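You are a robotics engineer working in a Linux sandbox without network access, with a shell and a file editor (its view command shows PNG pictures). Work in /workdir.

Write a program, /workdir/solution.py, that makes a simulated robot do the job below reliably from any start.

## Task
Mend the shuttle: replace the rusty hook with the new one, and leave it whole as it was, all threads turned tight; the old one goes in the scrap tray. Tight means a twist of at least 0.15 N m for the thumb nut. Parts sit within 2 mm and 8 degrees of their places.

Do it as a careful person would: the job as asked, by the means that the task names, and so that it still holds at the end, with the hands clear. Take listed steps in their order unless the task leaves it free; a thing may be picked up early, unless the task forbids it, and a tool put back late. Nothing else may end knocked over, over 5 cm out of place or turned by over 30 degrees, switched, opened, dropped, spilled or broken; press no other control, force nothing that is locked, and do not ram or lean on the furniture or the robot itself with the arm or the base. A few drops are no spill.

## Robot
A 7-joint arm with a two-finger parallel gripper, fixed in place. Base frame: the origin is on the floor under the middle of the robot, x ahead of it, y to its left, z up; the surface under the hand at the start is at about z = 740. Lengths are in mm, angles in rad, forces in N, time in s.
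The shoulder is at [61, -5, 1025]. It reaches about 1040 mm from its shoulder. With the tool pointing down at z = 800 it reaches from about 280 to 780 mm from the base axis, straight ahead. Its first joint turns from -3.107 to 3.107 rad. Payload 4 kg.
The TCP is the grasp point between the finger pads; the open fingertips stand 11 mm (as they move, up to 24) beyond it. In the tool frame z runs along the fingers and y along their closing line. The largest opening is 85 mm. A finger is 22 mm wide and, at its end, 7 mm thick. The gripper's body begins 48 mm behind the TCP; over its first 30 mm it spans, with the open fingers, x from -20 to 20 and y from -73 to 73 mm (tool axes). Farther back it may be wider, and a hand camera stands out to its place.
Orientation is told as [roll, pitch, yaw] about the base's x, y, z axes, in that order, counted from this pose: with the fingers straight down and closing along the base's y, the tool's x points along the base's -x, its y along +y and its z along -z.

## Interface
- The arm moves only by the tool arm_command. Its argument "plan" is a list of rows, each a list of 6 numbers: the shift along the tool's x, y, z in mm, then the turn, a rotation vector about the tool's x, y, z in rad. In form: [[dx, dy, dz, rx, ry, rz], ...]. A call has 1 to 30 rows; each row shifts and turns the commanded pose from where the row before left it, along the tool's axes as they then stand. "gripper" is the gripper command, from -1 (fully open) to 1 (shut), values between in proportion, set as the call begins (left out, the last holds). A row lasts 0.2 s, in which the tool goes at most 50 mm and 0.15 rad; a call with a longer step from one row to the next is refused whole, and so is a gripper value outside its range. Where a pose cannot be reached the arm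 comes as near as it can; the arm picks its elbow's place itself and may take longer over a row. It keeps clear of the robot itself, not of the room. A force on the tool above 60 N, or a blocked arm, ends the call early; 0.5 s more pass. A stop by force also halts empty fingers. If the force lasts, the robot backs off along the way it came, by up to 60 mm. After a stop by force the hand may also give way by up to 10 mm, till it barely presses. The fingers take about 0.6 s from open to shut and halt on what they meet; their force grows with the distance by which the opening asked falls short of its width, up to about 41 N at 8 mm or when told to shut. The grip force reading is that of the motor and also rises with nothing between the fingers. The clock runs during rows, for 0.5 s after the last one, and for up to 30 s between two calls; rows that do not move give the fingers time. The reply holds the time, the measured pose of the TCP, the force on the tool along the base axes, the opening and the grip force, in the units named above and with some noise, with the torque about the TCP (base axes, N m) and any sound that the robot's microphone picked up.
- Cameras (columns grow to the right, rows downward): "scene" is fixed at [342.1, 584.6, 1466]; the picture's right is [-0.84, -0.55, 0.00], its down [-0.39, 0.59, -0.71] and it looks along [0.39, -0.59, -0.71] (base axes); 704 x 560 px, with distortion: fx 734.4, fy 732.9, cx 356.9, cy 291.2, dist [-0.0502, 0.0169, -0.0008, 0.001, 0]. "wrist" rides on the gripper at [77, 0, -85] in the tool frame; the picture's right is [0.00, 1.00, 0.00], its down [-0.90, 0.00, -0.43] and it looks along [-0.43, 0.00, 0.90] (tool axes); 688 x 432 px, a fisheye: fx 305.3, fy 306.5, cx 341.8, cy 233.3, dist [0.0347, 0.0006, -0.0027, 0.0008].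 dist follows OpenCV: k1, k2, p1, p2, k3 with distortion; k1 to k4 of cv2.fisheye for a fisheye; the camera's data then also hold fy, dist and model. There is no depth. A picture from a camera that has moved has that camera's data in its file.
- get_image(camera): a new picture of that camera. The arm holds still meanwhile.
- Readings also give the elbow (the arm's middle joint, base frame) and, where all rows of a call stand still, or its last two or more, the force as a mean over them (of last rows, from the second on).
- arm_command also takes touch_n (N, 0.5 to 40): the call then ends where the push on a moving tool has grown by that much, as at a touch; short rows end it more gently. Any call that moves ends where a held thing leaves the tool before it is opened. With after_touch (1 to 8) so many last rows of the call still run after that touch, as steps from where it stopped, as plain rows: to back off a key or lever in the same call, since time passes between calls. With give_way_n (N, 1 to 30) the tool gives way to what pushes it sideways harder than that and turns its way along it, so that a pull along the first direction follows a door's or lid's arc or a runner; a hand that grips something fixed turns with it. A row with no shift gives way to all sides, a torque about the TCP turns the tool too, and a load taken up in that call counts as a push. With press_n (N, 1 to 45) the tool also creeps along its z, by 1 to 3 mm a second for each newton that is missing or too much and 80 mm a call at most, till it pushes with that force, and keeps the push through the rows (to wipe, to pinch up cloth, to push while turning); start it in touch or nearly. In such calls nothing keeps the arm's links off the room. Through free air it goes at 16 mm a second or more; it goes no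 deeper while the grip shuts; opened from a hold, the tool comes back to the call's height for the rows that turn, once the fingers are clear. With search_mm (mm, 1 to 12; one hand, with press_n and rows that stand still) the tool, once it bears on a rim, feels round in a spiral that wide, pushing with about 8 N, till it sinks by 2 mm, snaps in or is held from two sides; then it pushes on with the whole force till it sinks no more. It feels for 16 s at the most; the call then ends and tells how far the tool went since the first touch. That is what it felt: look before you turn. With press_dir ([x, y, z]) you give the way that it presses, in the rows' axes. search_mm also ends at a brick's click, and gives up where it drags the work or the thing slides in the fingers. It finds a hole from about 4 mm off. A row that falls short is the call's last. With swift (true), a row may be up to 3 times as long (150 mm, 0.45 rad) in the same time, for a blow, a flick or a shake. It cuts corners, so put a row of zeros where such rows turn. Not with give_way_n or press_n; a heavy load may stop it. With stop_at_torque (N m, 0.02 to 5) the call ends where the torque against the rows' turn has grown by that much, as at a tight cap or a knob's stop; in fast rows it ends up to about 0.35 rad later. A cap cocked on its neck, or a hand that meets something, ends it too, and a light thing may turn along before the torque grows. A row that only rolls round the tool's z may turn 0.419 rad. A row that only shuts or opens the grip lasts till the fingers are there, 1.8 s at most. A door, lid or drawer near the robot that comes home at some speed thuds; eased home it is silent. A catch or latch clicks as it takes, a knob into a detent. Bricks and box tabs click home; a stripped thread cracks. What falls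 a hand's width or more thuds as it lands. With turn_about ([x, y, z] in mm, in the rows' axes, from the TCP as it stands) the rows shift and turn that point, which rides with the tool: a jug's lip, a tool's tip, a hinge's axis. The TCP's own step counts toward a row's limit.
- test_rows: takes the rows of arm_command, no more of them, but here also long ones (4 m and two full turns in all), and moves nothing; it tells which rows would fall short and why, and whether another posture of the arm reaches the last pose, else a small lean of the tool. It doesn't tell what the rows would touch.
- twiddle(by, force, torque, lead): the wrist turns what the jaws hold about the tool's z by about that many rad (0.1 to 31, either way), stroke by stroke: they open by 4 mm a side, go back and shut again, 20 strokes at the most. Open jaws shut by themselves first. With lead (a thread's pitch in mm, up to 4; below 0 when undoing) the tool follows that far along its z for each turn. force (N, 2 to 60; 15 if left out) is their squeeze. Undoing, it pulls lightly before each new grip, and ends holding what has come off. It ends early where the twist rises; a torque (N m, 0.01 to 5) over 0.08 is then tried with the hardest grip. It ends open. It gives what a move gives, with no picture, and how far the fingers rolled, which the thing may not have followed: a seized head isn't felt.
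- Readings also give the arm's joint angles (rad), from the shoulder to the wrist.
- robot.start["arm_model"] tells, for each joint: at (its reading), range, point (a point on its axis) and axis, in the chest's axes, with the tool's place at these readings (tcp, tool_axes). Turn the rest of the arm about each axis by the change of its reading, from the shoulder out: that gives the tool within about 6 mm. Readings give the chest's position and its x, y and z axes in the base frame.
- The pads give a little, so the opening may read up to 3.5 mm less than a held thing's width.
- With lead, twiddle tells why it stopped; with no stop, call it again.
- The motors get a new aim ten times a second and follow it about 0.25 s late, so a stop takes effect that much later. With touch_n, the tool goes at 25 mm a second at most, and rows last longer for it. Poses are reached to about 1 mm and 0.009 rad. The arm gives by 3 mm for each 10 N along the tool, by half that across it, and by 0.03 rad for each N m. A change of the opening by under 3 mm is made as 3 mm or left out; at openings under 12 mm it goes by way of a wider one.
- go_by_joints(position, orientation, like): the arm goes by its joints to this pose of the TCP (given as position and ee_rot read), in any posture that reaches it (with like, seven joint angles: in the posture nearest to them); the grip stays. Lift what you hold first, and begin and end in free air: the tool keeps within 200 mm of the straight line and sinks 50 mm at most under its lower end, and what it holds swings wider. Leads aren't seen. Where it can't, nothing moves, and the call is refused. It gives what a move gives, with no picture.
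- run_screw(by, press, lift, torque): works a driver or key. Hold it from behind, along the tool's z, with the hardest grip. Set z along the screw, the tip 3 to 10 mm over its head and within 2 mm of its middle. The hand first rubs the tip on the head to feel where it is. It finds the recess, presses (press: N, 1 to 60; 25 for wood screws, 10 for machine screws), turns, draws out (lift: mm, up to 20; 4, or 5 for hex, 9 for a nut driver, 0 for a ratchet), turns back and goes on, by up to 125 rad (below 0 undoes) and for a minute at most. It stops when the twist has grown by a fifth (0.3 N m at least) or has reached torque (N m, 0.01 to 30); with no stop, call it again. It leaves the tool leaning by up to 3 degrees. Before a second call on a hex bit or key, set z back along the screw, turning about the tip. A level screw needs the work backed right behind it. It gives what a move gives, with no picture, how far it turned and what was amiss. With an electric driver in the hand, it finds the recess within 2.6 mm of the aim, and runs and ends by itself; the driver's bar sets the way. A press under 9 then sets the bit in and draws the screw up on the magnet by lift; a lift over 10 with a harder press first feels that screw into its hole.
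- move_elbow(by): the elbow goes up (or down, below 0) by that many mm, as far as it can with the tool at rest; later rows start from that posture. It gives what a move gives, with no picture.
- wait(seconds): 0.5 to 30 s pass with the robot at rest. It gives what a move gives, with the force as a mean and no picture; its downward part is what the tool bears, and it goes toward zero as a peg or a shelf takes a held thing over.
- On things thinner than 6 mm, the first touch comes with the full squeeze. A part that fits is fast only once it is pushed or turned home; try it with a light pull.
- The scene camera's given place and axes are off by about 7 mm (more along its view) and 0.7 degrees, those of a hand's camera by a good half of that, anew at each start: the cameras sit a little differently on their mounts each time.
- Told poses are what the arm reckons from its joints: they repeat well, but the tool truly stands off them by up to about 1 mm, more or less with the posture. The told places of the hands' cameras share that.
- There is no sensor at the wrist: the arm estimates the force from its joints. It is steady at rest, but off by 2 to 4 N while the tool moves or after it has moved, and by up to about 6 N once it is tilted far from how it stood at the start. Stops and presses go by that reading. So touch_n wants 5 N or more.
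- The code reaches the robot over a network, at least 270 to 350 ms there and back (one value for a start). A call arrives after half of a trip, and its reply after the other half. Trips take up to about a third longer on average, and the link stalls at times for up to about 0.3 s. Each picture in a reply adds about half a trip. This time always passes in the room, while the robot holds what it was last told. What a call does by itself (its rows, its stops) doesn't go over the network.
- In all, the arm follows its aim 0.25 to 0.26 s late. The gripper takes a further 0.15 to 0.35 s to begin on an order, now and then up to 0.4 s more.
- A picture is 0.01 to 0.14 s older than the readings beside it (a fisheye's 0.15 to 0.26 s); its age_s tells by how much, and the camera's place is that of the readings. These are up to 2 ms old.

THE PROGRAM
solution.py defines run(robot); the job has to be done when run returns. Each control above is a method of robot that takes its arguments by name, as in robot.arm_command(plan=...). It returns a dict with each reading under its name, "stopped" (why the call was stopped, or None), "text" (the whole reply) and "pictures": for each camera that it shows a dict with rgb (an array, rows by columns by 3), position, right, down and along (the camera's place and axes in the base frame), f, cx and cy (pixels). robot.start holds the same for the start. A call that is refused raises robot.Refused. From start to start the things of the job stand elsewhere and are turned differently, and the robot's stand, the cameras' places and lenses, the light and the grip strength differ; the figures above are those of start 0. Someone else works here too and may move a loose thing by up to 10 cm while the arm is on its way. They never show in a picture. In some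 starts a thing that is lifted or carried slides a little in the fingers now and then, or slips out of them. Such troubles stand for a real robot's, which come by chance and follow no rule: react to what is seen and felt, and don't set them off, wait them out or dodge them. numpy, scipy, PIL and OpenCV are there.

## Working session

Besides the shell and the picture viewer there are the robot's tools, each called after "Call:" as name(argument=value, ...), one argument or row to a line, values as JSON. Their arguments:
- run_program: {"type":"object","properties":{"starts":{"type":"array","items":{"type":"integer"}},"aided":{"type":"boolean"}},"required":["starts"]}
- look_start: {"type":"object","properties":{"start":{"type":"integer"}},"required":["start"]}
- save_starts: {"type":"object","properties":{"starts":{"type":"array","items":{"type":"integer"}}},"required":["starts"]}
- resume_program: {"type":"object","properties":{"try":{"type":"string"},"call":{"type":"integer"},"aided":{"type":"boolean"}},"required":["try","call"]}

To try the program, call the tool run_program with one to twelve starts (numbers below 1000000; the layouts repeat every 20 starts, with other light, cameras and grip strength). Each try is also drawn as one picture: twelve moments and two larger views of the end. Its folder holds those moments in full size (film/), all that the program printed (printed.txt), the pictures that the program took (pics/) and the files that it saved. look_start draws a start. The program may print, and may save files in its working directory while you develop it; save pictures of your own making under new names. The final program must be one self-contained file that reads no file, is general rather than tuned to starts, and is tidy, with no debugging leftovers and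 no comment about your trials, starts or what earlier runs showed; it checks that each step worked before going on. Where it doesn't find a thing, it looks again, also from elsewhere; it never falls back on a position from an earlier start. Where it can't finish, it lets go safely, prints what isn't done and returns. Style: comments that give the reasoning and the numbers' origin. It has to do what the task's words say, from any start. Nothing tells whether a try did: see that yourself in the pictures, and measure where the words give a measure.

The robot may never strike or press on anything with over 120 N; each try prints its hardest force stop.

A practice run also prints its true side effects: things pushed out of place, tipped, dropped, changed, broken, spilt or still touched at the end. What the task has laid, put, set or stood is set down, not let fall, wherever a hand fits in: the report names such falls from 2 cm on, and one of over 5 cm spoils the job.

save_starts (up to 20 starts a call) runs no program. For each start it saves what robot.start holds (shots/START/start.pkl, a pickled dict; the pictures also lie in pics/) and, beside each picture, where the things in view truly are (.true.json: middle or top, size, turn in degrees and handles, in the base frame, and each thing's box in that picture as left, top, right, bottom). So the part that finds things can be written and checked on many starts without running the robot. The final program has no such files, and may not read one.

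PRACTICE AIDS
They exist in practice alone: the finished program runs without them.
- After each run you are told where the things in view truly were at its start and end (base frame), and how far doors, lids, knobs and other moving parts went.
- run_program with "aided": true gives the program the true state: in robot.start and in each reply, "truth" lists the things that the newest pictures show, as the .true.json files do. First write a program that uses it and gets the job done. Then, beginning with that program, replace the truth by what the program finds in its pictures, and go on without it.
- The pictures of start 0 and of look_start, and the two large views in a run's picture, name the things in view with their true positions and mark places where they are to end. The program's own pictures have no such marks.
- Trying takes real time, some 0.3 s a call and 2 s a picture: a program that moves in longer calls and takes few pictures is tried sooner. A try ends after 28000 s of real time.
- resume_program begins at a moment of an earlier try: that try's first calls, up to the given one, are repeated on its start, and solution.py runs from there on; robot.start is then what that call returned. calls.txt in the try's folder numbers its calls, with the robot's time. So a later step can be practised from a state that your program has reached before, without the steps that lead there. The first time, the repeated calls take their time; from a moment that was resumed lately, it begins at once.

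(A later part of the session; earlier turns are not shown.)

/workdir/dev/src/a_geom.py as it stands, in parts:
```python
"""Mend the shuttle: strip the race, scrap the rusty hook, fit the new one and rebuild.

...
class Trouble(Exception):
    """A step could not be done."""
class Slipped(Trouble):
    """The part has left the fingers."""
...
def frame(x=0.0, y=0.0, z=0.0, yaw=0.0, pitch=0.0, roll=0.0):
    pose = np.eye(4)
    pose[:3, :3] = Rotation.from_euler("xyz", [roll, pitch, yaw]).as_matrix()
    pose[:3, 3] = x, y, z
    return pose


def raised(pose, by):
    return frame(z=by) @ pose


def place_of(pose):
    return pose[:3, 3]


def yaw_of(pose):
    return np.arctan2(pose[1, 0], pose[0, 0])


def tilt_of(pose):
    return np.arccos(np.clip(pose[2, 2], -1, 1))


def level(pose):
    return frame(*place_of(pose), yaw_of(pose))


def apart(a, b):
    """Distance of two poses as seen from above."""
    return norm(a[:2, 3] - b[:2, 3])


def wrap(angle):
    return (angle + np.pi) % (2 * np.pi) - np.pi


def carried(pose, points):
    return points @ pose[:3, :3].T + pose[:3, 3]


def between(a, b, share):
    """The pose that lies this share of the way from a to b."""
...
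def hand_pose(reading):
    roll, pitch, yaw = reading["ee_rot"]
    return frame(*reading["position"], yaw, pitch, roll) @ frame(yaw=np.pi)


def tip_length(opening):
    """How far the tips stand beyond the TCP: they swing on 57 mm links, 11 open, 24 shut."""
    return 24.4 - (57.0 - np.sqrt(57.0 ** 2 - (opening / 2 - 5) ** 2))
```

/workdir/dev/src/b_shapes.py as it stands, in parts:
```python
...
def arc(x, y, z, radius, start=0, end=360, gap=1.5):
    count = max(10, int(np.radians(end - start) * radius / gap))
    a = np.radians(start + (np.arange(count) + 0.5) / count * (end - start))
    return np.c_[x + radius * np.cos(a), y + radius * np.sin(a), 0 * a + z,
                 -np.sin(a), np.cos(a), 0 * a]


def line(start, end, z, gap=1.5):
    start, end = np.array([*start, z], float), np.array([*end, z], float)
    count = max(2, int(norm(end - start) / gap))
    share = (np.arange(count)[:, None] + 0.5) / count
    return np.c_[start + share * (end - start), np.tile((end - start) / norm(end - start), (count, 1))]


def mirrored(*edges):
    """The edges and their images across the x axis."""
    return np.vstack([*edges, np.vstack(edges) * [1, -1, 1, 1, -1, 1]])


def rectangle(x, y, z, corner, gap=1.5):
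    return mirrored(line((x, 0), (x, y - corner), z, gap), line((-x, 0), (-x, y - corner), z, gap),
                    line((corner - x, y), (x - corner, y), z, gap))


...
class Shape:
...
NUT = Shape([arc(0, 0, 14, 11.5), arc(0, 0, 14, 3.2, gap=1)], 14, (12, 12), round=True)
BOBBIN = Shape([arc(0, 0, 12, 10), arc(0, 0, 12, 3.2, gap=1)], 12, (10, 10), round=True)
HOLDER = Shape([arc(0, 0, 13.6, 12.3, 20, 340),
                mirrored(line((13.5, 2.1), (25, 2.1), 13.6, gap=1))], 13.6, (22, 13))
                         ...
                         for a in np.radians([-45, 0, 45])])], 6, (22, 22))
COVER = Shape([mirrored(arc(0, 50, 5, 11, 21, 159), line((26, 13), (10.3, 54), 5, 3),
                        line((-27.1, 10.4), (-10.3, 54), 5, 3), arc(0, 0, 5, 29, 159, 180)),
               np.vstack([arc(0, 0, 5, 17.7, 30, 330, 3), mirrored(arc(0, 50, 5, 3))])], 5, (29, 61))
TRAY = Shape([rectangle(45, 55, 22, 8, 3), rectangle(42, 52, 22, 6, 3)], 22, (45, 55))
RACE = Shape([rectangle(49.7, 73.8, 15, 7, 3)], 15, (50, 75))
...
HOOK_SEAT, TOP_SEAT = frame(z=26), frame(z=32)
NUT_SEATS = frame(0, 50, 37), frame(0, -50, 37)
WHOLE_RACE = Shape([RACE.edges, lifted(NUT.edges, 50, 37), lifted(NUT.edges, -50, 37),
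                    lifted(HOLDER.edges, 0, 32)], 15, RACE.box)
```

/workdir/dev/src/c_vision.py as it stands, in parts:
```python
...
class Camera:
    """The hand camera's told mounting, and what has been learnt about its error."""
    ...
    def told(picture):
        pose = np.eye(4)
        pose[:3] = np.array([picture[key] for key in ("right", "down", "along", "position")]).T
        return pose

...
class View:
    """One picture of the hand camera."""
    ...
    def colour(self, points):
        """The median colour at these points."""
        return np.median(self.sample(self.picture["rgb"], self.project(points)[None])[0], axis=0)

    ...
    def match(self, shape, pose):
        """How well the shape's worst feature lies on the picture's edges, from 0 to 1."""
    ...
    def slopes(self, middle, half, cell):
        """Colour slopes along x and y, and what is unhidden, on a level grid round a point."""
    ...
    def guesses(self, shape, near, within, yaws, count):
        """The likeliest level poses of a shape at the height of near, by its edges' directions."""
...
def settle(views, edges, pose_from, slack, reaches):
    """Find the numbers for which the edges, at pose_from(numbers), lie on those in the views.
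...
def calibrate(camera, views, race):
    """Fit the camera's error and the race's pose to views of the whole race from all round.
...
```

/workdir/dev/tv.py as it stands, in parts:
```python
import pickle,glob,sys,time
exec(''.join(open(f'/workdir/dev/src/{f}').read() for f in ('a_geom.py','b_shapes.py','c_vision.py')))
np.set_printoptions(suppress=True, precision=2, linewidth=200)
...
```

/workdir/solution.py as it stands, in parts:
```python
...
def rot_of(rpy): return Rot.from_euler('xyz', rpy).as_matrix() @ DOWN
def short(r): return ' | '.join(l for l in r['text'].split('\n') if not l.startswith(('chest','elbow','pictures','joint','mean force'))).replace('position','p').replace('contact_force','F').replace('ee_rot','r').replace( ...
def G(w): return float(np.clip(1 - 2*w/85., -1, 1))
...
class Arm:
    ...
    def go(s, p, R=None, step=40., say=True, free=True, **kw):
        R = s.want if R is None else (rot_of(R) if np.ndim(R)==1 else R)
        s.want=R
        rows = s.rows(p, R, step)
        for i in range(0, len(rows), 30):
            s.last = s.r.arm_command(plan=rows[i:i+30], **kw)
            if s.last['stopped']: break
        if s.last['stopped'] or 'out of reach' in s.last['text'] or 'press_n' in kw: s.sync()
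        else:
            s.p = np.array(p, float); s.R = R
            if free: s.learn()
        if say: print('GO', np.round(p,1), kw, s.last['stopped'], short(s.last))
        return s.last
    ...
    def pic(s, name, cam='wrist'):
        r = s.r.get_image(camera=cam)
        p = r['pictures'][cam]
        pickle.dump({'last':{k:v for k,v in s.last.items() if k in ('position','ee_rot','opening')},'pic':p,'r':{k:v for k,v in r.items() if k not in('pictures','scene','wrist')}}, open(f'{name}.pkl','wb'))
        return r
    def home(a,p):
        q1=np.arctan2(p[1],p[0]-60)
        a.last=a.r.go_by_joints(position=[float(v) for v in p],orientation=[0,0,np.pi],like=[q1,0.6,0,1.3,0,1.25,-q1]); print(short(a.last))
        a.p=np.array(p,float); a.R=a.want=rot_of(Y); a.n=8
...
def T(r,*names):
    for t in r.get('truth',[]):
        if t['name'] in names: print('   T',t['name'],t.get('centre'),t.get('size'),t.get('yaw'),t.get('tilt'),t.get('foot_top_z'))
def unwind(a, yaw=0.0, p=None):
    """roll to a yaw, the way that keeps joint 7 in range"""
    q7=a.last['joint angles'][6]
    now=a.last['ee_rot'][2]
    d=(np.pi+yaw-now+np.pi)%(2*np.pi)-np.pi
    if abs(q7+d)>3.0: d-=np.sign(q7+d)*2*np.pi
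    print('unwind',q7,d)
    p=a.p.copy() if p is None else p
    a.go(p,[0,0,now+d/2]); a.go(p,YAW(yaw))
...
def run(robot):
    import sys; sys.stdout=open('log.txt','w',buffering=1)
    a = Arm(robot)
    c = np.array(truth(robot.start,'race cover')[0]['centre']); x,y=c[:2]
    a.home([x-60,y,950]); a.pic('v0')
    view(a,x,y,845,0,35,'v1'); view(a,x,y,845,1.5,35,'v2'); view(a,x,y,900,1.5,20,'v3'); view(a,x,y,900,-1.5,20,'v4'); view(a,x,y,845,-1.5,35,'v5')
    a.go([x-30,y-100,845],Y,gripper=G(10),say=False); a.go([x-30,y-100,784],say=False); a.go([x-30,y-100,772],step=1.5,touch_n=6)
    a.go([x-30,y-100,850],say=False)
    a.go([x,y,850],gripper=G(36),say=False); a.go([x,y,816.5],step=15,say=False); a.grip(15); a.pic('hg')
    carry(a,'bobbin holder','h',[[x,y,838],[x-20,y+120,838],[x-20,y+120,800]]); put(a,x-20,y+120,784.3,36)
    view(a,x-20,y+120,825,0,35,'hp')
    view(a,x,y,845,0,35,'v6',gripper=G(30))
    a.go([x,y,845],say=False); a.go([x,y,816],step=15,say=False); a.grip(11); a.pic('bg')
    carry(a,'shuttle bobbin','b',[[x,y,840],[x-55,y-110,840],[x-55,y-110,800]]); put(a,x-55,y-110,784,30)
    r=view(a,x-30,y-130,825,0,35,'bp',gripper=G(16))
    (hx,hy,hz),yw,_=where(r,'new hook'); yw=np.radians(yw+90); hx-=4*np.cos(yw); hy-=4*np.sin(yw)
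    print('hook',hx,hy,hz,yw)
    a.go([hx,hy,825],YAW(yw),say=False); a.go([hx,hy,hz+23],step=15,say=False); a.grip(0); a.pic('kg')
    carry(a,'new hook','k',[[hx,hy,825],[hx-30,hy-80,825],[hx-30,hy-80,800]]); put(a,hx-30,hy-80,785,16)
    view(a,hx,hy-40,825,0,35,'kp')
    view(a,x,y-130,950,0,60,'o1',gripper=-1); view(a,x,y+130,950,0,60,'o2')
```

```bash
cd /workdir/dev/src && python3 - <<'EOF'
s=open('b_shapes.py').read()
a=s.index('HOLDER = Shape'); b=s.index('COVER = Shape')
s=s[:a]+'''HOLDER = Shape([np.vstack([arc(0, 0, 13.6, 12.35, 20, 340),
                           mirrored(line((13.5, 2.1), (25, 2.1), 13.6))]),
                rectangle(3.2, 9.2, 15.6, 0.5)], 13.6, (22, 13))
HOOK = Shape([np.vstack([arc(0, 0, 6.2, 21.55, -90, 95), arc(0, 0, 6.2, 13.4, 100, 265),
                         line((0, -14), (0, -21), 6.2)]),
              np.vstack([arc(17.15 * np.cos(a), 17.15 * np.sin(a), 6.2, 1.35)
                         for a in np.radians([-45, 0, 45])])], 6.2, (22, 22))
'''+s[b:]
open('b_shapes.py','w').write(s)
EOF
cat > d_arm.py <<'EOF'
# ---------------------------------------------------------------- the arm

STILL = [0.0] * 6
TOUCH = 6.0                                 # the force reading is off by up to 4 N in motion
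WRIST_RANGE = 2.75                          # the last joint ends at 3.05 either way
SHOULDER, WRIST = np.array([60.0, 0.0, 1025.0]), np.array([0.0, 0.0, 318.0])
ARM_LENGTH = 727.0                          # shoulder to wrist is 735 with the elbow straight


def reaches(hand):
    return norm(carried(hand, WRIST) - SHOULDER) < ARM_LENGTH


class Arm:
    """Moves to absolute poses.

    Rows count from the commanded pose, which is not told. It is kept here as aim, and is drawn
    toward the measured pose after each free move, since a stop leaves it somewhat uncertain.
    """

    def __init__(self, robot):
        self.robot = robot
        self.camera = Camera(robot.start)
        self.reading = robot.start
        self.aim, self.free_moves = self.pose, 0

    @property
    def pose(self):
        return hand_pose(self.reading)

    @property
    def opening(self):
        return self.reading["opening"]

    @property
    def wrist_angle(self):
        return self.reading["joint angles"][6]

    def control(self, name, **arguments):
        """Call a control that leads the hand by itself; gives why it stopped."""
        self.reading = getattr(self.robot, name)(**arguments)
        self.aim, self.free_moves = self.pose, 0
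        return self.reading["stopped"]

    def unfold(self, place):
        """Go by the joints to the unturned pose, elbow up and wrist in mid range."""
        bearing = float(np.arctan2(place[1], place[0] - SHOULDER[0]))
        self.control("go_by_joints", position=[float(v) for v in place], orientation=[0, 0, np.pi],
                     like=[bearing, 0.6, 0, 1.3, 0, 1.25, -bearing])
        self.aim, self.free_moves = frame(*place), 3

    def follow(self, poses, rest=0, **options):
        """Make one row of each pose; gives why the arm stopped short, or None."""
        rows = []
        for start, end in zip([self.aim, *poses], poses):
            step = inv(start) @ end
            turn = Rotation.from_matrix(step[:3, :3]).as_rotvec()
            rows.append([*map(float, place_of(step) * TO_TOOL), *map(float, turn * TO_TOOL)])
        rows += [STILL] * rest
        for first in range(0, len(rows), 30):
            self.reading = self.robot.arm_command(plan=rows[first:first + 30], **options)
            short = self.reading["stopped"] or ("out of reach" in self.reading["text"] and "out of reach")
            if short:
                self.aim, self.free_moves = self.pose, 0
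                return short
        self.aim = poses[-1]
        return None

    def path(self, goals, step):
        """Poses along straight lines, within a row's limit of 0.15 rad."""
        poses = []
        for start, end in zip([self.aim, *goals], goals):
            turn = Rotation.from_matrix(start[:3, :3].T @ end[:3, :3]).magnitude()
            count = int(max(norm(place_of(end - start)) / step, turn / 0.14)) + 1
            poses += [between(start, end, (i + 1) / count) for i in range(count)]
        return poses

    def roll(self, angle, rise=0.0, **options):
        """Turn about the fingers' own axis, which may be done by 0.419 rad a row."""
        count = int(abs(angle) / 0.4) + 1
        return self.follow([self.aim @ frame(z=rise * share, yaw=angle * share)
                            for share in np.arange(1, count + 1) / count], **options)

    def move(self, *goals, step=35.0):
        """Go through free air; the wrist takes the long way round where the short one is barred."""
        turn = wrap(yaw_of(goals[-1]) - yaw_of(self.aim))
        if abs(self.wrist_angle + turn) > 3.0:
            self.roll(-self.wrist_angle)
        short = self.follow(self.path(goals, step), rest=2)
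        if short:
            raise Trouble(f"the arm did not get there ({short})")
        self.free_moves += 1
        self.aim = between(self.aim, self.pose, 1 / min(self.free_moves, 6))

    def feel(self, goal, step=1.5):
        """Go on till the hand touches something; gives how far it stands above the goal then."""
        self.follow(self.path([goal], step), touch_n=TOUCH)
        return self.pose[2, 3] - goal[2, 3]

    def search(self):
        """Press straight down and feel round for the hole."""
        down = -self.aim[2, :3] * TO_TOOL
        self.control("arm_command", plan=[STILL] * 2, press_n=8, search_mm=4, press_dir=down.tolist())

    def grip(self, opening):
        command = float(np.clip(1 - 2 * opening / 85, -1, 1))
        self.reading = self.robot.arm_command(plan=[STILL], gripper=command)

    def view(self):
        picture = self.robot.get_image(camera="wrist")["pictures"]["wrist"]
        return View(self.camera, picture, self.opening)


EOF
cat > e_job.py <<'EOF'
# ---------------------------------------------------------------- the job

@dataclass(eq=False)
class Part:
    name: str
    shape: Shape
    seat: np.ndarray    # its place in the race's frame
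    grip: tuple         # the TCP in the part's frame: the tips end 3 mm or so over what is below
    width: float        # between the pads
    height: float
    meets: float        # how far above its seat it first meets pin, stud or rim
    leeway: float       # how far round from square the fingers may take it
    warmth: tuple       # range of its colour, see Job.warmth
    pose: np.ndarray = None


STEEL, BRASS, RUST = (-9, 0.35), (0.15, 9), (0.35, 9)
MAT_OVER_TABLE = 13.0
LOOK_HEIGHT, LOOK_BACK = 88.0, 35.0     # from here the tips clear the race and hide little
SURVEY = [(640, 30), (520, 30), (560, 260), (560, -200), (400, 30)]
SEEN = 0.5                              # things that are there match by 0.6 to 0.95

# Free ground beside and before the race, in its frame. The far side may be out of reach.
MAT_SPOTS = [(-58, 120), (-58, -112), (-5, 120), (-58, -205), (-58, -260), (-5, -215), (45, 120),
             (45, -112), (-5, -270), (90, 120), (90, -112)]
TABLE_SPOTS = [(-138, 0), (-138, -150), (-138, 150), (-210, 0), (-210, -150), (-210, 150)]

PITCH = 0.8             # of the studs' thread
THREAD = 5.0            # a nut runs on this much of it, and rests loose that far above its seat
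TIGHT = 0.3             # N m, twice what is asked


class Job:
    def __init__(self, robot):
        self.arm = Arm(robot)
        self.holder = Part("bobbin holder", HOLDER, TOP_SEAT, (0, 0, 31.5), 24.4, 16, 13, 0.5, STEEL)
        self.nuts = [Part("thumb nut", NUT, seat, (0, 0, 27), 24, 14, 9, 1.6, BRASS) for seat in NUT_SEATS]
        # The cover tapers out of a grip across its body, so it is taken by its two lugs.
        self.cover = Part("race cover", COVER, TOP_SEAT, (23.5, 0, 30.8), 14.7, 15, 14, 0, None)
        self.bobbin = Part("bobbin", BOBBIN, TOP_SEAT, (0, 0, 27.5), 20.4, 12, 11, 1.6, STEEL)
        # The hooks are taken by the pin.
        self.rusty_hook = Part("rusty hook", HOOK, HOOK_SEAT, (0, 0, 32), 5.2, 17, 6, 1.0, RUST)
        self.new_hook = Part("new hook", HOOK, HOOK_SEAT, (0, 0, 32), 5.2, 17, 6, 1.0, STEEL)
        self.tray = Part("scrap tray", TRAY, None, None, None, 22, None, None, None)
        self.seated = [self.holder, *self.nuts, self.cover, self.bobbin, self.rusty_hook]
        self.things = [*self.seated, self.new_hook, self.tray]
        self.race = None
        self.mat_colour = None
        self.held = None    # the part in the hand
        self.hold = None    # its pose in the hand frame

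    @property
    def mat(self):
        return self.race[2, 3]

    # ------------------------------------------------------------ finding things

    def look(self, at, height=LOOK_HEIGHT, yaw=None):
        """Take a picture of a place from above, with the fingers a little short of it."""
        yaw = yaw_of(self.race) if yaw is None else yaw
        hand = frame(*at[:2, 3], self.mat + height, yaw) @ frame(-LOOK_BACK)
        while not reaches(hand):
            hand[:2, 3] *= 0.99
        self.travel(hand)
        return self.arm.view()

    def travel(self, hand):
        """Go up and over with the empty hand."""
        rise = self.mat + LOOK_HEIGHT - self.arm.aim[2, 3]
        self.arm.move(*([raised(self.arm.aim, rise)] if rise > 3 else []), hand)

    def find_race(self):
        """Survey the table for the whole race; its plate shows where, its parts which way round."""
        for x, y in SURVEY:
            self.arm.unfold((x, y, 1010))
            view = self.arm.view()
            poses = []
            for plate in view.guesses(RACE, frame(x, y, 750), 320, np.radians(range(-90, 90, 4)), 4):
                plate = fit([view], RACE, plate, rise=10, reaches=(8, 5, 3, 2))
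                poses += [fit([view], WHOLE_RACE, plate @ frame(yaw=yaw), rise=10, tilt=0.02)
                          for yaw in (0, np.pi)]
            poses = [pose for pose in poses if view.match(RACE, pose) > 0.4]
            if poses:
                return level(max(poses, key=lambda pose: view.match(WHOLE_RACE, pose)))
        raise Trouble("the shuttle race is nowhere to be seen")

    def set_up(self):
        """Find the race, learn the camera's error on it, and find the new hook and the tray."""
        self.race = self.find_race()
        # Turning the hand shows the camera's shift, other heights its tilt, side steps its twist.
        views = [self.look(self.race @ frame(0, side), height, yaw_of(self.race) + turn)
                 for side, height, turn in ((90, 170, 0), (0, 150, 1.5), (0, 105, 1.5), (0, 105, 0),
                                            (0, 105, -1.5), (0, 150, -1.5), (-90, 170, 0))]
        camera = self.arm.camera
        self.race = calibrate(camera, views, self.race)
        if np.median([view.match(WHOLE_RACE, self.race) for view in views]) < SEEN:
            raise Trouble("the race does not look as expected")
        self.race = max((self.race @ frame(yaw=yaw) for yaw in (0, np.pi)),
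                        key=lambda race: sum(view.match(HOLDER, race @ TOP_SEAT) for view in views))
        # A touch on a nut gives the true height, which the pictures leave open.
        error = self.feel_top(self.nuts[0], doubt=20)
        self.race = raised(self.race, error)
        camera.error[2] += error
        ground = np.vstack([line((-70, -100), (70, -100), 0, 5), line((-70, 100), (70, 100), 0, 5)])
        self.mat_colour = views[-1].colour(carried(self.race, ground[:, :3]))
        for part in self.seated:
            part.pose = self.race @ part.seat
        for thing in (self.new_hook, self.tray):
            sightings = [pose for view in (views[0], views[-1])
                         for pose in self.spot(thing, view, view.hand, 220)]
            thing.pose = sightings[0] if sightings else None
            if thing.pose is None:
                self.find(thing)

    def feel_top(self, nut, doubt):
        """Touch a nut with the shut fingertips; gives how far it stands above its seat."""
        hand = raised(self.race @ nut.seat, nut.height + tip_length(0))
        self.travel(raised(hand, doubt))
        self.arm.grip(0)
        error = self.arm.feel(raised(hand, -doubt)) - doubt
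        self.arm.move(raised(self.arm.aim, 15))
        return error

    def warmth(self, view, part, pose):
        """How much redder than the grey mat a part's top is: the log of red over blue."""
        face = part.shape.features[0][:, :3] * [0.75, 0.75, 1]
        red, _, blue = (view.colour(carried(pose, face)) + 8) / (self.mat_colour + 8)
        return np.log(red / blue)

    def passes(self, part, view, pose, need=SEEN):
        """Whether this is the part: by its edges, its colour, and not being its twin."""
        twins = [other for other in self.things if other is not part and other.shape is part.shape
                 and other.pose is not None and apart(other.pose, pose) < 8]
        return (not twins and view.match(part.shape, pose) > need
                and (part.warmth is None or part.warmth[0] < self.warmth(view, part, pose) < part.warmth[1]))

    def spot(self, part, view, near, within, need=SEEN):
        """Where a view shows the part, best first. It may lie on mat, table, plate or race."""
        yaws = [0.0] if part.shape.round else np.radians(range(-180, 180, 5))
        for rise in (0, -MAT_OVER_TABLE, 15, 34):
            poses = [fit([view], part.shape, guess, rise=3) for guess in
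                     view.guesses(part.shape, frame(*near[:2, 3], self.mat + rise), within, yaws, 5)]
            poses = [pose for pose in poses if self.passes(part, view, pose, need)]
            if poses:
                return sorted(poses, key=lambda pose: -view.match(part.shape, pose))
        return []

    def look_for(self, part, near):
        """Look closely at a place for the part; gives the view if it is there or near by."""
        view = self.look(near, LOOK_HEIGHT + 40 * (part is self.tray))
        pose = fit([view], part.shape, near)
        poses = [pose] if self.passes(part, view, pose) else self.spot(part, view, near, 110)
        if not poses:
            return None
        part.pose = poses[0]
        return view if apart(poses[0], near) < 25 else self.look_for(part, poses[0])

    def find(self, part):
        """Look where the part was last, and then over the whole bench from higher up."""
        view = part.pose is not None and self.look_for(part, part.pose)
        places = [self.race @ frame(x, y) for x in (0, -150, 110, -300) for y in (0, -170, 170, -340, 340)]
        if part.pose is not None:
            places.sort(key=lambda place: apart(place, part.pose))
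        for place in places:
            if view:
                break
            for pose in self.spot(part, self.look(place, 170), place, 150, need=0.35)[:2]:
                view = view or self.look_for(part, pose)
        if not view:
            raise Trouble(f"the {part.name} is nowhere to be seen")
        return view

    def check_race(self, view):
        """Follow the race if it has been moved; gives whether it stood where it was."""
        pose = fit([view], RACE, self.race)
        if view.match(RACE, pose) > 0.3 and apart(pose, self.race) < 2:
            return True
        view = self.look(self.race, 150)
        yaws = yaw_of(self.race) + np.radians(range(-60, 60, 4))
        poses = [fit([view], RACE, guess) for guess in view.guesses(RACE, self.race, 130, yaws, 3)]
        poses = [pose for pose in poses if view.match(RACE, pose) > SEEN]
        if not poses:
            raise Trouble("the shuttle race is out of sight")
        for part in self.seated:
            part.pose = poses[0] @ inv(self.race) @ part.pose
        self.race = poses[0]
        return False

    # ------------------------------------------------------------ taking, carrying, setting down

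    def room(self, points, but):
        """The least distance of these points from the race and the loose things, but for one."""
        boxes = [(self.race, RACE.box)] + [(thing.pose, thing.shape.box) for thing in self.things
                                           if thing is not but and thing.pose is not None]
        return min(norm(np.maximum(abs(carried(inv(pose), points)[:, :2]) - box, 0), axis=1).min()
                   for pose, box in boxes)

    def grips(self, part):
        """Hand poses for taking a part, the one with most room for the fingers first."""
        pose = frame(*place_of(part.pose), yaw_of(self.race)) if part.shape.round else part.pose
        hands = [pose @ frame(*part.grip, turn) for turn in (0, 0.5, -0.5, 1, -1, 1.55, -1.55)
                 if abs(turn) <= part.leeway]
        if part not in self.seated:
            fingers = rectangle(11, part.width / 2 + 14, 0, 0, 4)[:, :3]
            hands.sort(key=lambda hand: -min(self.room(carried(hand, fingers), part), 4))
        return [self.leaned(hand) for hand in hands]

    @staticmethod
    def leaned(hand):
        """Lean the hand about its tips' lower edge as far as a distant grip needs it."""
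        tips = frame(-11, 0, -tip_length(20))
        for lean in np.radians(range(0, 35, 3)):
            for way in (-1, 1):
                pose = raised(hand @ tips @ frame(pitch=way * lean) @ inv(tips), (way > 0) * 22 * np.sin(lean))
                if reaches(raised(pose, 25)):
                    return pose
        raise Trouble("it lies out of reach")

    def pick(self, part):
        """Find a part and shut the fingers on it."""
        blocked = 0
        for _ in range(6):
            self.arm.grip(part.width + 12)
            first = self.find(part)
            hands = self.grips(part)
            above = raised(hands[blocked % len(hands)], part.height + 6)
            self.travel(raised(above, max(0, self.mat + LOOK_HEIGHT - above[2, 3])))
            self.arm.feel(above, step=5)
            # A last look: it may have been moved meanwhile, and two views give its height.
            second = self.arm.view()
            pose = fit([first, second], part.shape, part.pose, rise=0.3 if part in self.seated else 3)
            if min(view.match(part.shape, pose) for view in (first, second)) < 0.3:
                continue
            part.pose = self.on_ground(pose)
            hand = self.grips(part)[blocked % len(hands)]
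            if self.arm.feel(hand, step=3) > 2.5:
                blocked += 1
                continue
            self.arm.grip(part.width - 9)
            if abs(self.arm.opening - part.width) < 2.5:
                self.held, self.hold = part, inv(self.arm.pose) @ part.pose
                self.hold[1, 3] = 0     # the fingers centre it
                if part.shape.round:
                    self.hold = self.hold @ frame(yaw=-yaw_of(self.hold))
                self.hold = self.see_hold(self.arm.view(), sure=True)
                return
            self.arm.grip(part.width + 12)
        raise Trouble(f"the {part.name} could not be gripped")

    def on_ground(self, pose):
        """Put a pose at the height of the mat or the table, if it is that near to one."""
        for ground in (self.mat, self.mat - MAT_OVER_TABLE):
            if abs(pose[2, 3] - ground) < 2:
                return raised(pose, ground - pose[2, 3])
        return pose

    def see_hold(self, view, sure=False):
        """The held part's pose in the hand as the view shows it; None if it is not about as it was."""
        shape, expected = self.held.shape, view.hand @ self.hold
        slack = [1.5, 0.3, 0, 0 if shape.round else 0.1, 0, 0]
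        pose = settle([view], shape.edges, lambda change: expected @ frame(*change), slack, (4, 2.5, 1.5))
        if view.match(shape, pose) > 0.25 and apart(pose, expected) < 2:
            return inv(view.hand) @ pose
        return self.hold if sure else None

    def check_grip(self):
        """Note where the held part is, and whether it is still held."""
        part = self.held
        part.pose = level(self.arm.pose @ self.hold)
        if self.arm.opening < part.width - 3:
            self.held = None
            part.pose[2, 3] = self.mat
            raise Slipped(f"the {part.name} slipped from the fingers")

    def shift(self, *poses, step=20.0):
        """Move the held part through these poses."""
        try:
            self.arm.move(*[pose @ inv(self.hold) for pose in poses], step=step)
        finally:
            self.check_grip()

    def carry(self, goal):
        """Carry the held part to a pose, no higher than the things on the way need."""
        part, start = self.held, self.arm.aim @ self.hold
        count = int(apart(start, goal) / 20) + 1
        poses = [between(start, goal, i / count) for i in range(count + 1)]
        outline = rectangle(*part.shape.box, 0, 0, 6)[:, :3]
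        # The race's body with its nuts stands 51 high; nothing else is higher than 25.
        near_race = [(abs(carried(inv(self.race) @ pose, outline)[:, :2]) < (43, 76)).all(axis=1).any()
                     for pose in poses]
        poses = [raised(pose, self.mat + (56 if any(near_race[max(i - 1, 0):i + 2]) else 31) - pose[2, 3])
                 for i, pose in enumerate(poses)]
        if part in self.seated:
            self.draw_out(poses[0])
        self.shift(*poses, goal)

    def draw_out(self, goal):
        """Lift the held part off its pin or studs, gently in case it binds."""
        part = self.held
        for _ in range(4):
            short = -self.arm.feel(goal @ inv(self.hold), step=4)
            self.check_grip()
            if short < 3:
                self.seated.remove(part)
                return
        raise Trouble(f"the {part.name} does not come off")

    def set_down(self, pose):
        """Lower the held part till it stands, and let go; gives False if it meets something early."""
        if self.arm.feel(raised(pose, -4) @ inv(self.hold)) > 4 + 8:
            self.check_grip()
            return False
        self.release()
        return True

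    def release(self):
        self.check_grip()
        part, self.held = self.held, None
        self.arm.grip(part.width + 12)
        self.arm.move(raised(self.arm.aim, part.height + 6), step=10)

    def is_bare(self, view, pose, shape):
        """Whether the view shows no edges on the ground that a shape would take up."""
        dx, dy, clear = view.slopes(place_of(pose), 75, 1.0)
        x, y = np.meshgrid(np.arange(-75, 76), np.arange(-75, 76), indexing="ij")
        inside = abs(np.stack([x, y], -1) @ pose[:2, :2]) < np.add(shape.box, 6)
        return np.sum((np.sqrt((dx * dx + dy * dy).sum(2)) > 12) & clear & inside.all(2)) < 15

    def lay_aside(self):
        """Set the held part down on the nearest free spot."""
        part = self.held
        spots = [self.race @ frame(x, y, -MAT_OVER_TABLE) for x, y in TABLE_SPOTS]
        if part is not self.cover:
            spots = sorted((self.race @ frame(x, y) for x, y in MAT_SPOTS),
                           key=lambda spot: apart(spot, part.pose)) + spots
        outline = rectangle(*np.maximum(part.shape.box, (12, 26)), 0, 0, 4)[:, :3]
        for spot in spots:
            if self.room(carried(spot, outline), part) < 6 or not reaches(raised(spot @ inv(self.hold), 35)):
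                continue
            # Stopping short of the spot keeps the held part out of the way of the look at it.
            self.carry(raised(spot, 31) @ frame(-20))
            if not self.is_bare(self.arm.view(), spot @ frame(8), part.shape):
                continue
            self.shift(raised(spot, 31), raised(spot, 12))
            if self.set_down(spot):
                part.pose = spot
                return
        raise Trouble(f"there is no free spot for the {part.name}")

    # ------------------------------------------------------------ fitting parts

    def seat_of(self, part):
        """A part's seat; bobbin and holder go where the hook's pin really stands."""
        seat = self.race @ part.seat
        if part in (self.bobbin, self.holder) and self.new_hook in self.seated:
            seat[:2, 3] = self.new_hook.pose[:2, 3]
        return seat

    def insert(self, part, rests=0.0):
        """Lower the held part onto its pin or studs and let go, once its height shows that it is on.

        Gives False, with the part still held, if it has slid in the fingers or will not go on.
        """
        for _ in range(3):
            self.carry(raised(self.seat_of(part), part.meets + 4))
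            view = self.arm.view()
            hold = self.see_hold(view)
            if hold is None:
                return False
            self.hold = hold
            if not self.check_race(view):
                continue
            seat = raised(self.seat_of(part), rests)
            self.shift(raised(seat, part.meets - rests + 3))
            high = self.arm.feel(raised(seat, -3) @ inv(self.hold)) - 3
            if high > 2:
                self.arm.search()
                high = (self.arm.pose @ self.hold - seat)[2, 3]
            self.check_grip()
            if high < 2:
                self.release()
                self.seated.append(part)
                part.pose = seat
                return True
            self.shift(raised(self.arm.aim @ self.hold, part.meets + 4 - high), step=4)
        return False

    def sits(self, part):
        """Whether a close look shows the part in its seat, well within 2 mm and 8 degrees."""
        seat = self.race @ part.seat
        view = self.look(seat)
        pose = fit([view], part.shape, self.seat_of(part))
        if not self.passes(part, view, pose, need=0.35):
            return False
        part.pose = pose
        askew = 0 if part.shape.round else abs(wrap(yaw_of(pose) - yaw_of(seat)))
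        return apart(pose, seat) < 1.7 and askew < np.radians(5)

    def spin(self, nut, angle):
        """Turn a nut by long strokes of the wrist, anticlockwise for angles above 0."""
        way = np.sign(angle)
        while way * angle > 0.5:
            self.arm.grip(nut.width + 10)
            self.arm.roll(-way * WRIST_RANGE - self.arm.wrist_angle)
            self.arm.grip(nut.width - 9)
            stroke = way * min(2 * WRIST_RANGE, abs(angle))
            if self.arm.roll(stroke, stroke * PITCH / (2 * np.pi), stop_at_torque=1.0 if way > 0 else TIGHT):
                break
            angle -= stroke
        self.arm.grip(nut.width + 10)
        self.arm.roll(wrap(yaw_of(self.race) - yaw_of(self.arm.aim)) if abs(self.arm.wrist_angle) < 0.5
                      else -self.arm.wrist_angle)

    def unscrew(self, nut):
        """Run a gripped nut off its stud and hold it."""
        self.held = None
        self.spin(nut, THREAD / PITCH * 2 * np.pi + 4)
        nut.pose = raised(self.race @ nut.seat, THREAD)
        self.pick(nut)

    def screw_down(self, nut):
        """Run a nut that rests on its stud down and tighten it; gives whether it is down and tight."""
        hand = raised(self.race @ nut.seat, THREAD) @ frame(*nut.grip)
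        self.arm.feel(hand, step=3)
        self.spin(nut, 6 - THREAD / PITCH * 2 * np.pi)
        for _ in range(3):
            stopped = self.arm.control("twiddle", by=-(-12), force=15, lead=PITCH, torque=TIGHT)
            if stopped:
                break
        self.arm.move(raised(self.arm.aim, 22), step=10)
        nut.pose = self.race @ nut.seat
        return bool(stopped) and self.feel_top(nut, doubt=10) < 2

    # ------------------------------------------------------------ the steps

    def persist(self, attempt, part):
        """Repeat an attempt till it has worked; a part that slips is found and taken again."""
        for _ in range(8):
            try:
                if attempt(part):
                    return
            except Slipped as slip:
                print(f"{slip}; looking for it")
        raise Trouble(f"repeated attempts with the {part.name} failed")

    def take_off(self, part):
        self.pick(part)
        if part in self.nuts and part in self.seated:
            self.unscrew(part)
        self.lay_aside()
        return True

    def scrap(self, hook):
        self.find(self.tray)
        self.pick(hook)
        # The tray's floor is 4 up. A spot a little toward the robot is within reach.
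        toward = (SHOULDER - place_of(self.tray.pose)) * [1, 1, 0]
        spot = frame(*place_of(self.tray.pose) + 12 * toward / norm(toward) + [0, 0, 4], yaw_of(self.race))
        self.carry(raised(spot, 27))
        view = self.arm.view()
        if view.match(TRAY, fit([view], TRAY, self.tray.pose)) < 0.25 or not self.set_down(spot):
            self.lay_aside()
            return False
        return True

    def put_on(self, part):
        self.pick(part)
        if not self.insert(part, rests=THREAD if part in self.nuts else 0):
            self.lay_aside()
            return False
        return self.screw_down(part) if part in self.nuts else self.sits(part)

    def steps(self):
        """The leaflet's order is hook, bobbin, cover, nuts, holder; stripping goes backward."""
        return ([(f"take off the {part.name}", self.take_off, part)
                 for part in (self.holder, *self.nuts, self.cover, self.bobbin)]
                + [("lay the rusty hook in the scrap tray", self.scrap, self.rusty_hook)]
                + [(f"fit the {part.name}", self.put_on, part)
                   for part in (self.new_hook, self.bobbin, self.cover, *self.nuts, self.holder)])

    def withdraw(self):
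        """Set down whatever is still held and take the hand clear."""
        if self.held is not None:
            self.arm.feel(raised(self.arm.aim, -80))
            self.arm.grip(self.held.width + 12)
        self.arm.follow(self.arm.path([raised(self.arm.aim, 60), frame(-60, 0, 140) @ self.arm.aim], 25))


def run(robot):
    job = Job(robot)
    left = job.steps()
    try:
        job.set_up()
        while left:
            job.persist(*left[0][1:])
            left.pop(0)
        print("The shuttle is mended.")
    except (Trouble, robot.Refused) as trouble:
        print(f"Stopped: {trouble}. Not done: {'; '.join(words for words, _, _ in left)}.")
    job.withdraw()
EOF
cd .. && cat > harness.py <<'EOF'


# ================================================================ development harness
import sys, pickle, traceback
np.set_printoptions(suppress=True, precision=2, linewidth=250)
_log = None
def L(*a): print(*a, file=_log)
def P(T):
    return 'None' if T is None else '(%.2f %.2f %.2f %.1f°%s)' % (*T[:3, 3], np.degrees(yaw_of(T)), ' t%.1f' % np.degrees(tilt_of(T)) if tilt_of(T) > 0.012 else '')
def _fmt(x):
    if isinstance(x, np.ndarray) and x.shape == (4, 4): return P(x)
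    if isinstance(x, Part): return x.name
    if isinstance(x, View): return 'view%d' % x.n
    if isinstance(x, Shape): return [k for k, v in globals().items() if v is x][0]
    if isinstance(x, (float, np.floating)): return '%.2f' % x
    if isinstance(x, (list, tuple)): return '[' + ' '.join(map(_fmt, x)) + ']'
    return str(x)[:100]
class _Robot:
    def __init__(s, r): s.r = r; s.start = r.start; s.Refused = r.Refused; s.n = 0; s.truth = None
    def __getattr__(s, name):
        def call(**kw):
            s.n += 1
            r = getattr(s.r, name)(**kw)
            if name == 'get_image':
                s.truth = r.get('truth'); return r
            extra = [l for l in r['text'].split('\n') if not l.startswith(('t:', 'position', 'ee_rot', 'contact_force', 'torque', 'opening', 'grip_force', 'joint', 'elbow', 'chest', 'mean force', 'pictures', 'truth'))]
            L('      #%d' % s.n, name if name != 'arm_command' else '', {k: (len(v) if k == 'plan' else round(v, 2) if isinstance(v, float) else v) for k, v in kw.items() if k not in ('like', 'press_dir', 'orientation')}, 't%.0f' % r['t'], P(hand_pose(r)), 'F', r['contact_force'], 'Mz', r['torque'][2], 'w', r['opening'], 'q7 %.2f' % r['joint angles'][6], ' | '.join(extra)[:300])
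            return r
        return call
_depth = [0]
def _wrap(cls, name, enter=False):
    f = getattr(cls, name)
    def g(self, *a, **k):
        head = '%s(%s)' % (name, ', '.join([_fmt(x) for x in a] + ['%s=%s' % (n, _fmt(x)) for n, x in k.items()]))
        if enter: L(' ' * _depth[0] + '> ' + head)
        _depth[0] += 1
        try: r = f(self, *a, **k)
        except Exception as e:
            L(' ' * _depth[0] + '! ' + head, repr(e)); raise
        finally: _depth[0] -= 1
        more = ''
        if name == 'passes':
            part, view, pose = a[:3]; more = 'm=%.2f w=%.2f' % (view.match(part.shape, pose), self.warmth(view, part, pose) if self.mat_colour is not None else 0)
            if not r and view.match(part.shape, pose) < 0.3 and _depth[0] > 3: return r
        if name == 'see_hold': more = 'was %s m=%.2f' % (P(self.hold), a[0].match(self.held.shape, a[0].hand @ (self.hold if r is None else r)))
        if name == 'check_race':
            p = fit([a[0]], RACE, self.race); more = 'd=%s m=%.2f' % (P(inv(self.race) @ p), a[0].match(RACE, p))
        if name in ('sits', 'find', 'pick'): more = 'pose %s in race %s' % (P(a[0].pose), P(inv(self.race) @ a[0].pose))
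        if name == 'set_up': more = 'race %s cam %s' % (P(self.race), self.arm.camera.error * [1, 1, 1, 1e3, 1e3, 1e3, 1e3]); _save(self)
        if name == 'persist': _save(self)
        L(' ' * _depth[0] + '< ' + head, '=', _fmt(r), more)
        return r
    setattr(cls, name, g)
def _save(job):
    state = {k: v for k, v in job.__dict__.items() if k in ('race', 'mat_colour')}
    state.update(poses=[t.pose for t in job.things], seated=[job.things.index(t) for t in job.seated], error=job.arm.camera.error, mount=job.arm.camera.mount, aim=job.arm.aim, call=job.arm.robot.n, done=_done[0])
    _done[0] += 1
    pickle.dump(state, open('state%02d.pk' % state['done'], 'wb')); L('SAVED state', state['done'], 'call', state['call'])
_done = [0]
_view = Arm.view
def _v(self):
    v = _view(self); v.n = self.robot.n
    t = self.robot.truth
    L('      #%d view w=%.1f hand %s' % (v.n, self.opening, P(v.hand)))
    if t is not None:
        now = {}
        for x in t:
            if 'centre' in x and not x['name'].startswith(('shuttle re', 'shuttle le')):
                k = x['name'] + ('2' if x['name'] in now else ''); now[k] = (x['centre'], x['yaw'], x['tilt'])
        L('        truth', {k: x for k, x in now.items() if _truth.get(k) != x}); _truth.update(now)
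    return v
_truth = {}
Arm.view = _v
for _n in ('set_up', 'persist', 'pick', 'insert', 'lay_aside', 'spin', 'screw_down', 'scrap', 'find'): _wrap(Job, _n, True)
for _n in ('find_race', 'feel_top', 'passes', 'see_hold', 'check_race', 'is_bare', 'sits', 'set_down'): _wrap(Job, _n)
_wrap(Arm, 'feel')
_run = run
def run(robot):
    global _log
    _log = open('log.txt', 'w', buffering=1)
    robot = _Robot(robot)
    if STATE is not None:
        def set_up(job):
            st = pickle.loads(STATE); job.race = st['race']; job.mat_colour = st['mat_colour']
            for t, p in zip(job.things, st['poses']): t.pose = p
            job.seated = [job.things[i] for i in st['seated']]; job.arm.camera.error = st['error']; job.arm.camera.mount = st['mount']; job.arm.aim = st['aim']; job.arm.free_moves = 3
            _done[0] = st['done'] + 1; robot.n = st['call']
        Job.set_up = set_up; Camera.__init__ = lambda s, r: None
        steps = Job.steps; Job.steps = lambda job: steps(job)[pickle.loads(STATE)['done']:UPTO]
    else:
        steps = Job.steps; Job.steps = lambda job: steps(job)[:UPTO]
    try: _run(robot)
    except Exception:
        L(traceback.format_exc()); print(traceback.format_exc()[-600:])
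EOF
cat > make.py <<'EOF'
import sys,glob
# usage: make.py final | make.py [upto=N] [state=path] [extra=file]
src=''.join(open(f).read() for f in sorted(glob.glob('/workdir/dev/src/*.py')))
if sys.argv[1:]!=['final']:
    o=dict(a.split('=') for a in sys.argv[1:])
    src+='\nUPTO = %s\nSTATE = %r\n'%(o.get('upto'), open(o['state'],'rb').read() if 'state' in o else None)
    if 'extra' in o: src+=open(o['extra']).read()
    src+=open('/workdir/dev/harness.py').read()
open('/workdir/solution.py','w').write(src); compile(src,'s','exec'); print(len(src.split('\n')),'lines')
EOF
python3 make.py upto=2
```

```text
1051 lines
```

Call:
run_program(
  starts=[0,1,2,10],
  aided=true,
)

```text
start 0: the program ran to its end; ended at 147 s after 63 calls; force stops 0; side effects: none; picture: runs/012_start0/film.png
truly, at the start (base frame, mm): new hook middle [704.0, -95.0, 770.0], turned -90.0 degrees; race cover middle [708.0, 55.0, 792.0], turned -90.0 degrees; bobbin holder middle [715.0, 55.0, 793.0], turned -90.0 degrees; thumb nut middle [708.0, 105.0, 797.0], turned -90.0 degrees; thumb nut middle [708.0, 5.0, 797.0], turned -90.0 degrees; rusty hook middle [712.0, 55.0, 788.0], turned -90.0 degrees; scrap top [710.0, 280.0, 757.0], turned -90.0 degrees; shuttle race middle [708.0, 55.0, 776.0], turned -90.0 degrees
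truly, at the end (base frame, mm): new hook middle [704.0, -95.0, 770.0], turned -90.0 degrees; shuttle bobbin middle [708.0, 55.0, 791.0], turned -90.0 degrees; race cover middle [708.0, 55.0, 792.0], turned -90.0 degrees; bobbin holder middle [485.0, 206.0, 748.0], turned -89.0 degrees; thumb nut middle [708.0, 105.0, 797.0], turned -90.0 degrees; thumb nut middle [708.0, 5.0, 797.0], turned -90.0 degrees; rusty hook middle [712.0, 55.0, 788.0], turned -90.0 degrees; scrap top [710.0, 280.0, 757.0], turned -90.0 degrees; scrap tray middle [710.0, 280.0, 764.0], turned -90.0 degrees; shuttle race middle [708.0, 55.0, 776.0], turned -90.0 degrees; shuttle repair board middle [770.0, 55.0, 750.0], turned -90.0 degrees
Stopped: there is no free spot for the bobbin holder. Not done: take off the bobbin holder; take off the thumb nut.

start 1: the program ran to its end; ended at 155 s after 67 calls; force stops 0; side effects: none; picture: runs/012_start1/film.png
truly, at the start (base frame, mm): new hook middle [604.0, -195.0, 770.0], turned -90.0 degrees; race cover middle [608.0, -45.0, 792.0], turned -90.0 degrees; bobbin holder middle [615.0, -45.0, 793.0], turned -90.0 degrees; thumb nut middle [608.0, 5.0, 797.0], turned -90.0 degrees; thumb nut middle [608.0, -95.0, 797.0], turned -90.0 degrees; rusty hook middle [612.0, -45.0, 788.0], turned -90.0 degrees; scrap top [610.0, 180.0, 757.0], turned -90.0 degrees; shuttle race middle [608.0, -45.0, 776.0], turned -90.0 degrees; shuttle repair board middle [670.0, -45.0, 750.0], turned -90.0 degrees; scrap tray middle [610.0, 180.0, 764.0], turned -90.0 degrees
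truly, at the end (base frame, mm): new hook middle [604.0, -195.0, 770.0], turned -90.0 degrees; shuttle bobbin middle [608.0, -46.0, 791.0], turned -85.0 degrees; race cover middle [608.0, -45.0, 792.0], turned -90.0 degrees; bobbin holder middle [386.0, 105.0, 748.0], turned -89.0 degrees; thumb nut middle [608.0, 5.0, 797.0], turned -90.0 degrees; thumb nut middle [608.0, -95.0, 797.0], turned -90.0 degrees; rusty hook middle [612.0, -45.0, 788.0], turned -89.0 degrees; scrap top [610.0, 180.0, 757.0], turned -90.0 degrees; scrap tray middle [610.0, 180.0, 764.0], turned -90.0 degrees; shuttle race middle [608.0, -45.0, 776.0], turned -90.0 degrees; shuttle repair board middle [670.0, -45.0, 750.0], turned -90.0 degrees
Stopped: there is no free spot for the bobbin holder. Not done: take off the bobbin holder; take off the thumb nut.

start 2: the program ran to its end; ended at 34 s after 17 calls; force stops 0; side effects: none; picture: runs/012_start2/film.png
truly, at the start (base frame, mm): new hook middle [654.0, 5.0, 770.0], turned -90.0 degrees; race cover middle [658.0, 155.0, 792.0], turned -90.0 degrees; bobbin holder middle [665.0, 155.0, 793.0], turned -90.0 degrees; thumb nut middle [658.0, 205.0, 797.0], turned -90.0 degrees; thumb nut middle [658.0, 105.0, 797.0], turned -90.0 degrees; rusty hook middle [662.0, 155.0, 788.0], turned -90.0 degrees; scrap top [660.0, 380.0, 757.0], turned -90.0 degrees
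truly, at the end (base frame, mm): new hook middle [654.0, 5.0, 770.0], turned -90.0 degrees; race cover middle [658.0, 155.0, 792.0], turned -90.0 degrees; bobbin holder middle [665.0, 155.0, 793.0], turned -90.0 degrees; thumb nut middle [658.0, 205.0, 797.0], turned -90.0 degrees; thumb nut middle [658.0, 105.0, 797.0], turned -90.0 degrees; rusty hook middle [662.0, 155.0, 788.0], turned -90.0 degrees; scrap top [660.0, 380.0, 757.0], turned -90.0 degrees; shuttle race middle [658.0, 155.0, 776.0], turned -90.0 degrees; shuttle repair board middle [720.0, 155.0, 750.0], turned -90.0 degrees; scrap tray middle [660.0, 380.0, 764.0], turned -90.0 degrees
Stopped: the race does not look as expected. Not done: take off the bobbin holder; take off the thumb nut.

start 10: the program ran to its end; ended at 123 s after 55 calls; force stops 0; side effects: none; picture: runs/012_start10/film.png
truly, at the start (base frame, mm): new hook middle [754.0, -195.0, 770.0], turned -90.0 degrees; race cover middle [758.0, -45.0, 792.0], turned -90.0 degrees; bobbin holder middle [765.0, -45.0, 793.0], turned -90.0 degrees; thumb nut middle [758.0, 5.0, 797.0], turned -90.0 degrees; thumb nut middle [758.0, -95.0, 797.0], turned -90.0 degrees; rusty hook middle [762.0, -45.0, 788.0], turned -90.0 degrees; scrap top [760.0, 180.0, 757.0], turned -90.0 degrees; shuttle race middle [758.0, -45.0, 776.0], turned -90.0 degrees
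truly, at the end (base frame, mm): new hook middle [754.0, -195.0, 770.0], turned -90.0 degrees; shuttle bobbin middle [758.0, -45.0, 791.0], turned -90.0 degrees; race cover middle [758.0, -45.0, 792.0], turned -90.0 degrees; bobbin holder middle [535.0, 106.0, 748.0], turned -89.0 degrees; thumb nut middle [758.0, 5.0, 797.0], turned -90.0 degrees; thumb nut middle [758.0, -95.0, 797.0], turned -90.0 degrees; rusty hook middle [762.0, -45.0, 788.0], turned -90.0 degrees; scrap top [760.0, 180.0, 757.0], turned -90.0 degrees; scrap tray middle [760.0, 180.0, 764.0], turned -90.0 degrees; shuttle race middle [758.0, -45.0, 776.0], turned -90.0 degrees; shuttle repair board middle [820.0, -45.0, 750.0], turned -90.0 degrees
Stopped: there is no free spot for the bobbin holder. Not done: take off the bobbin holder; take off the thumb nut.
```

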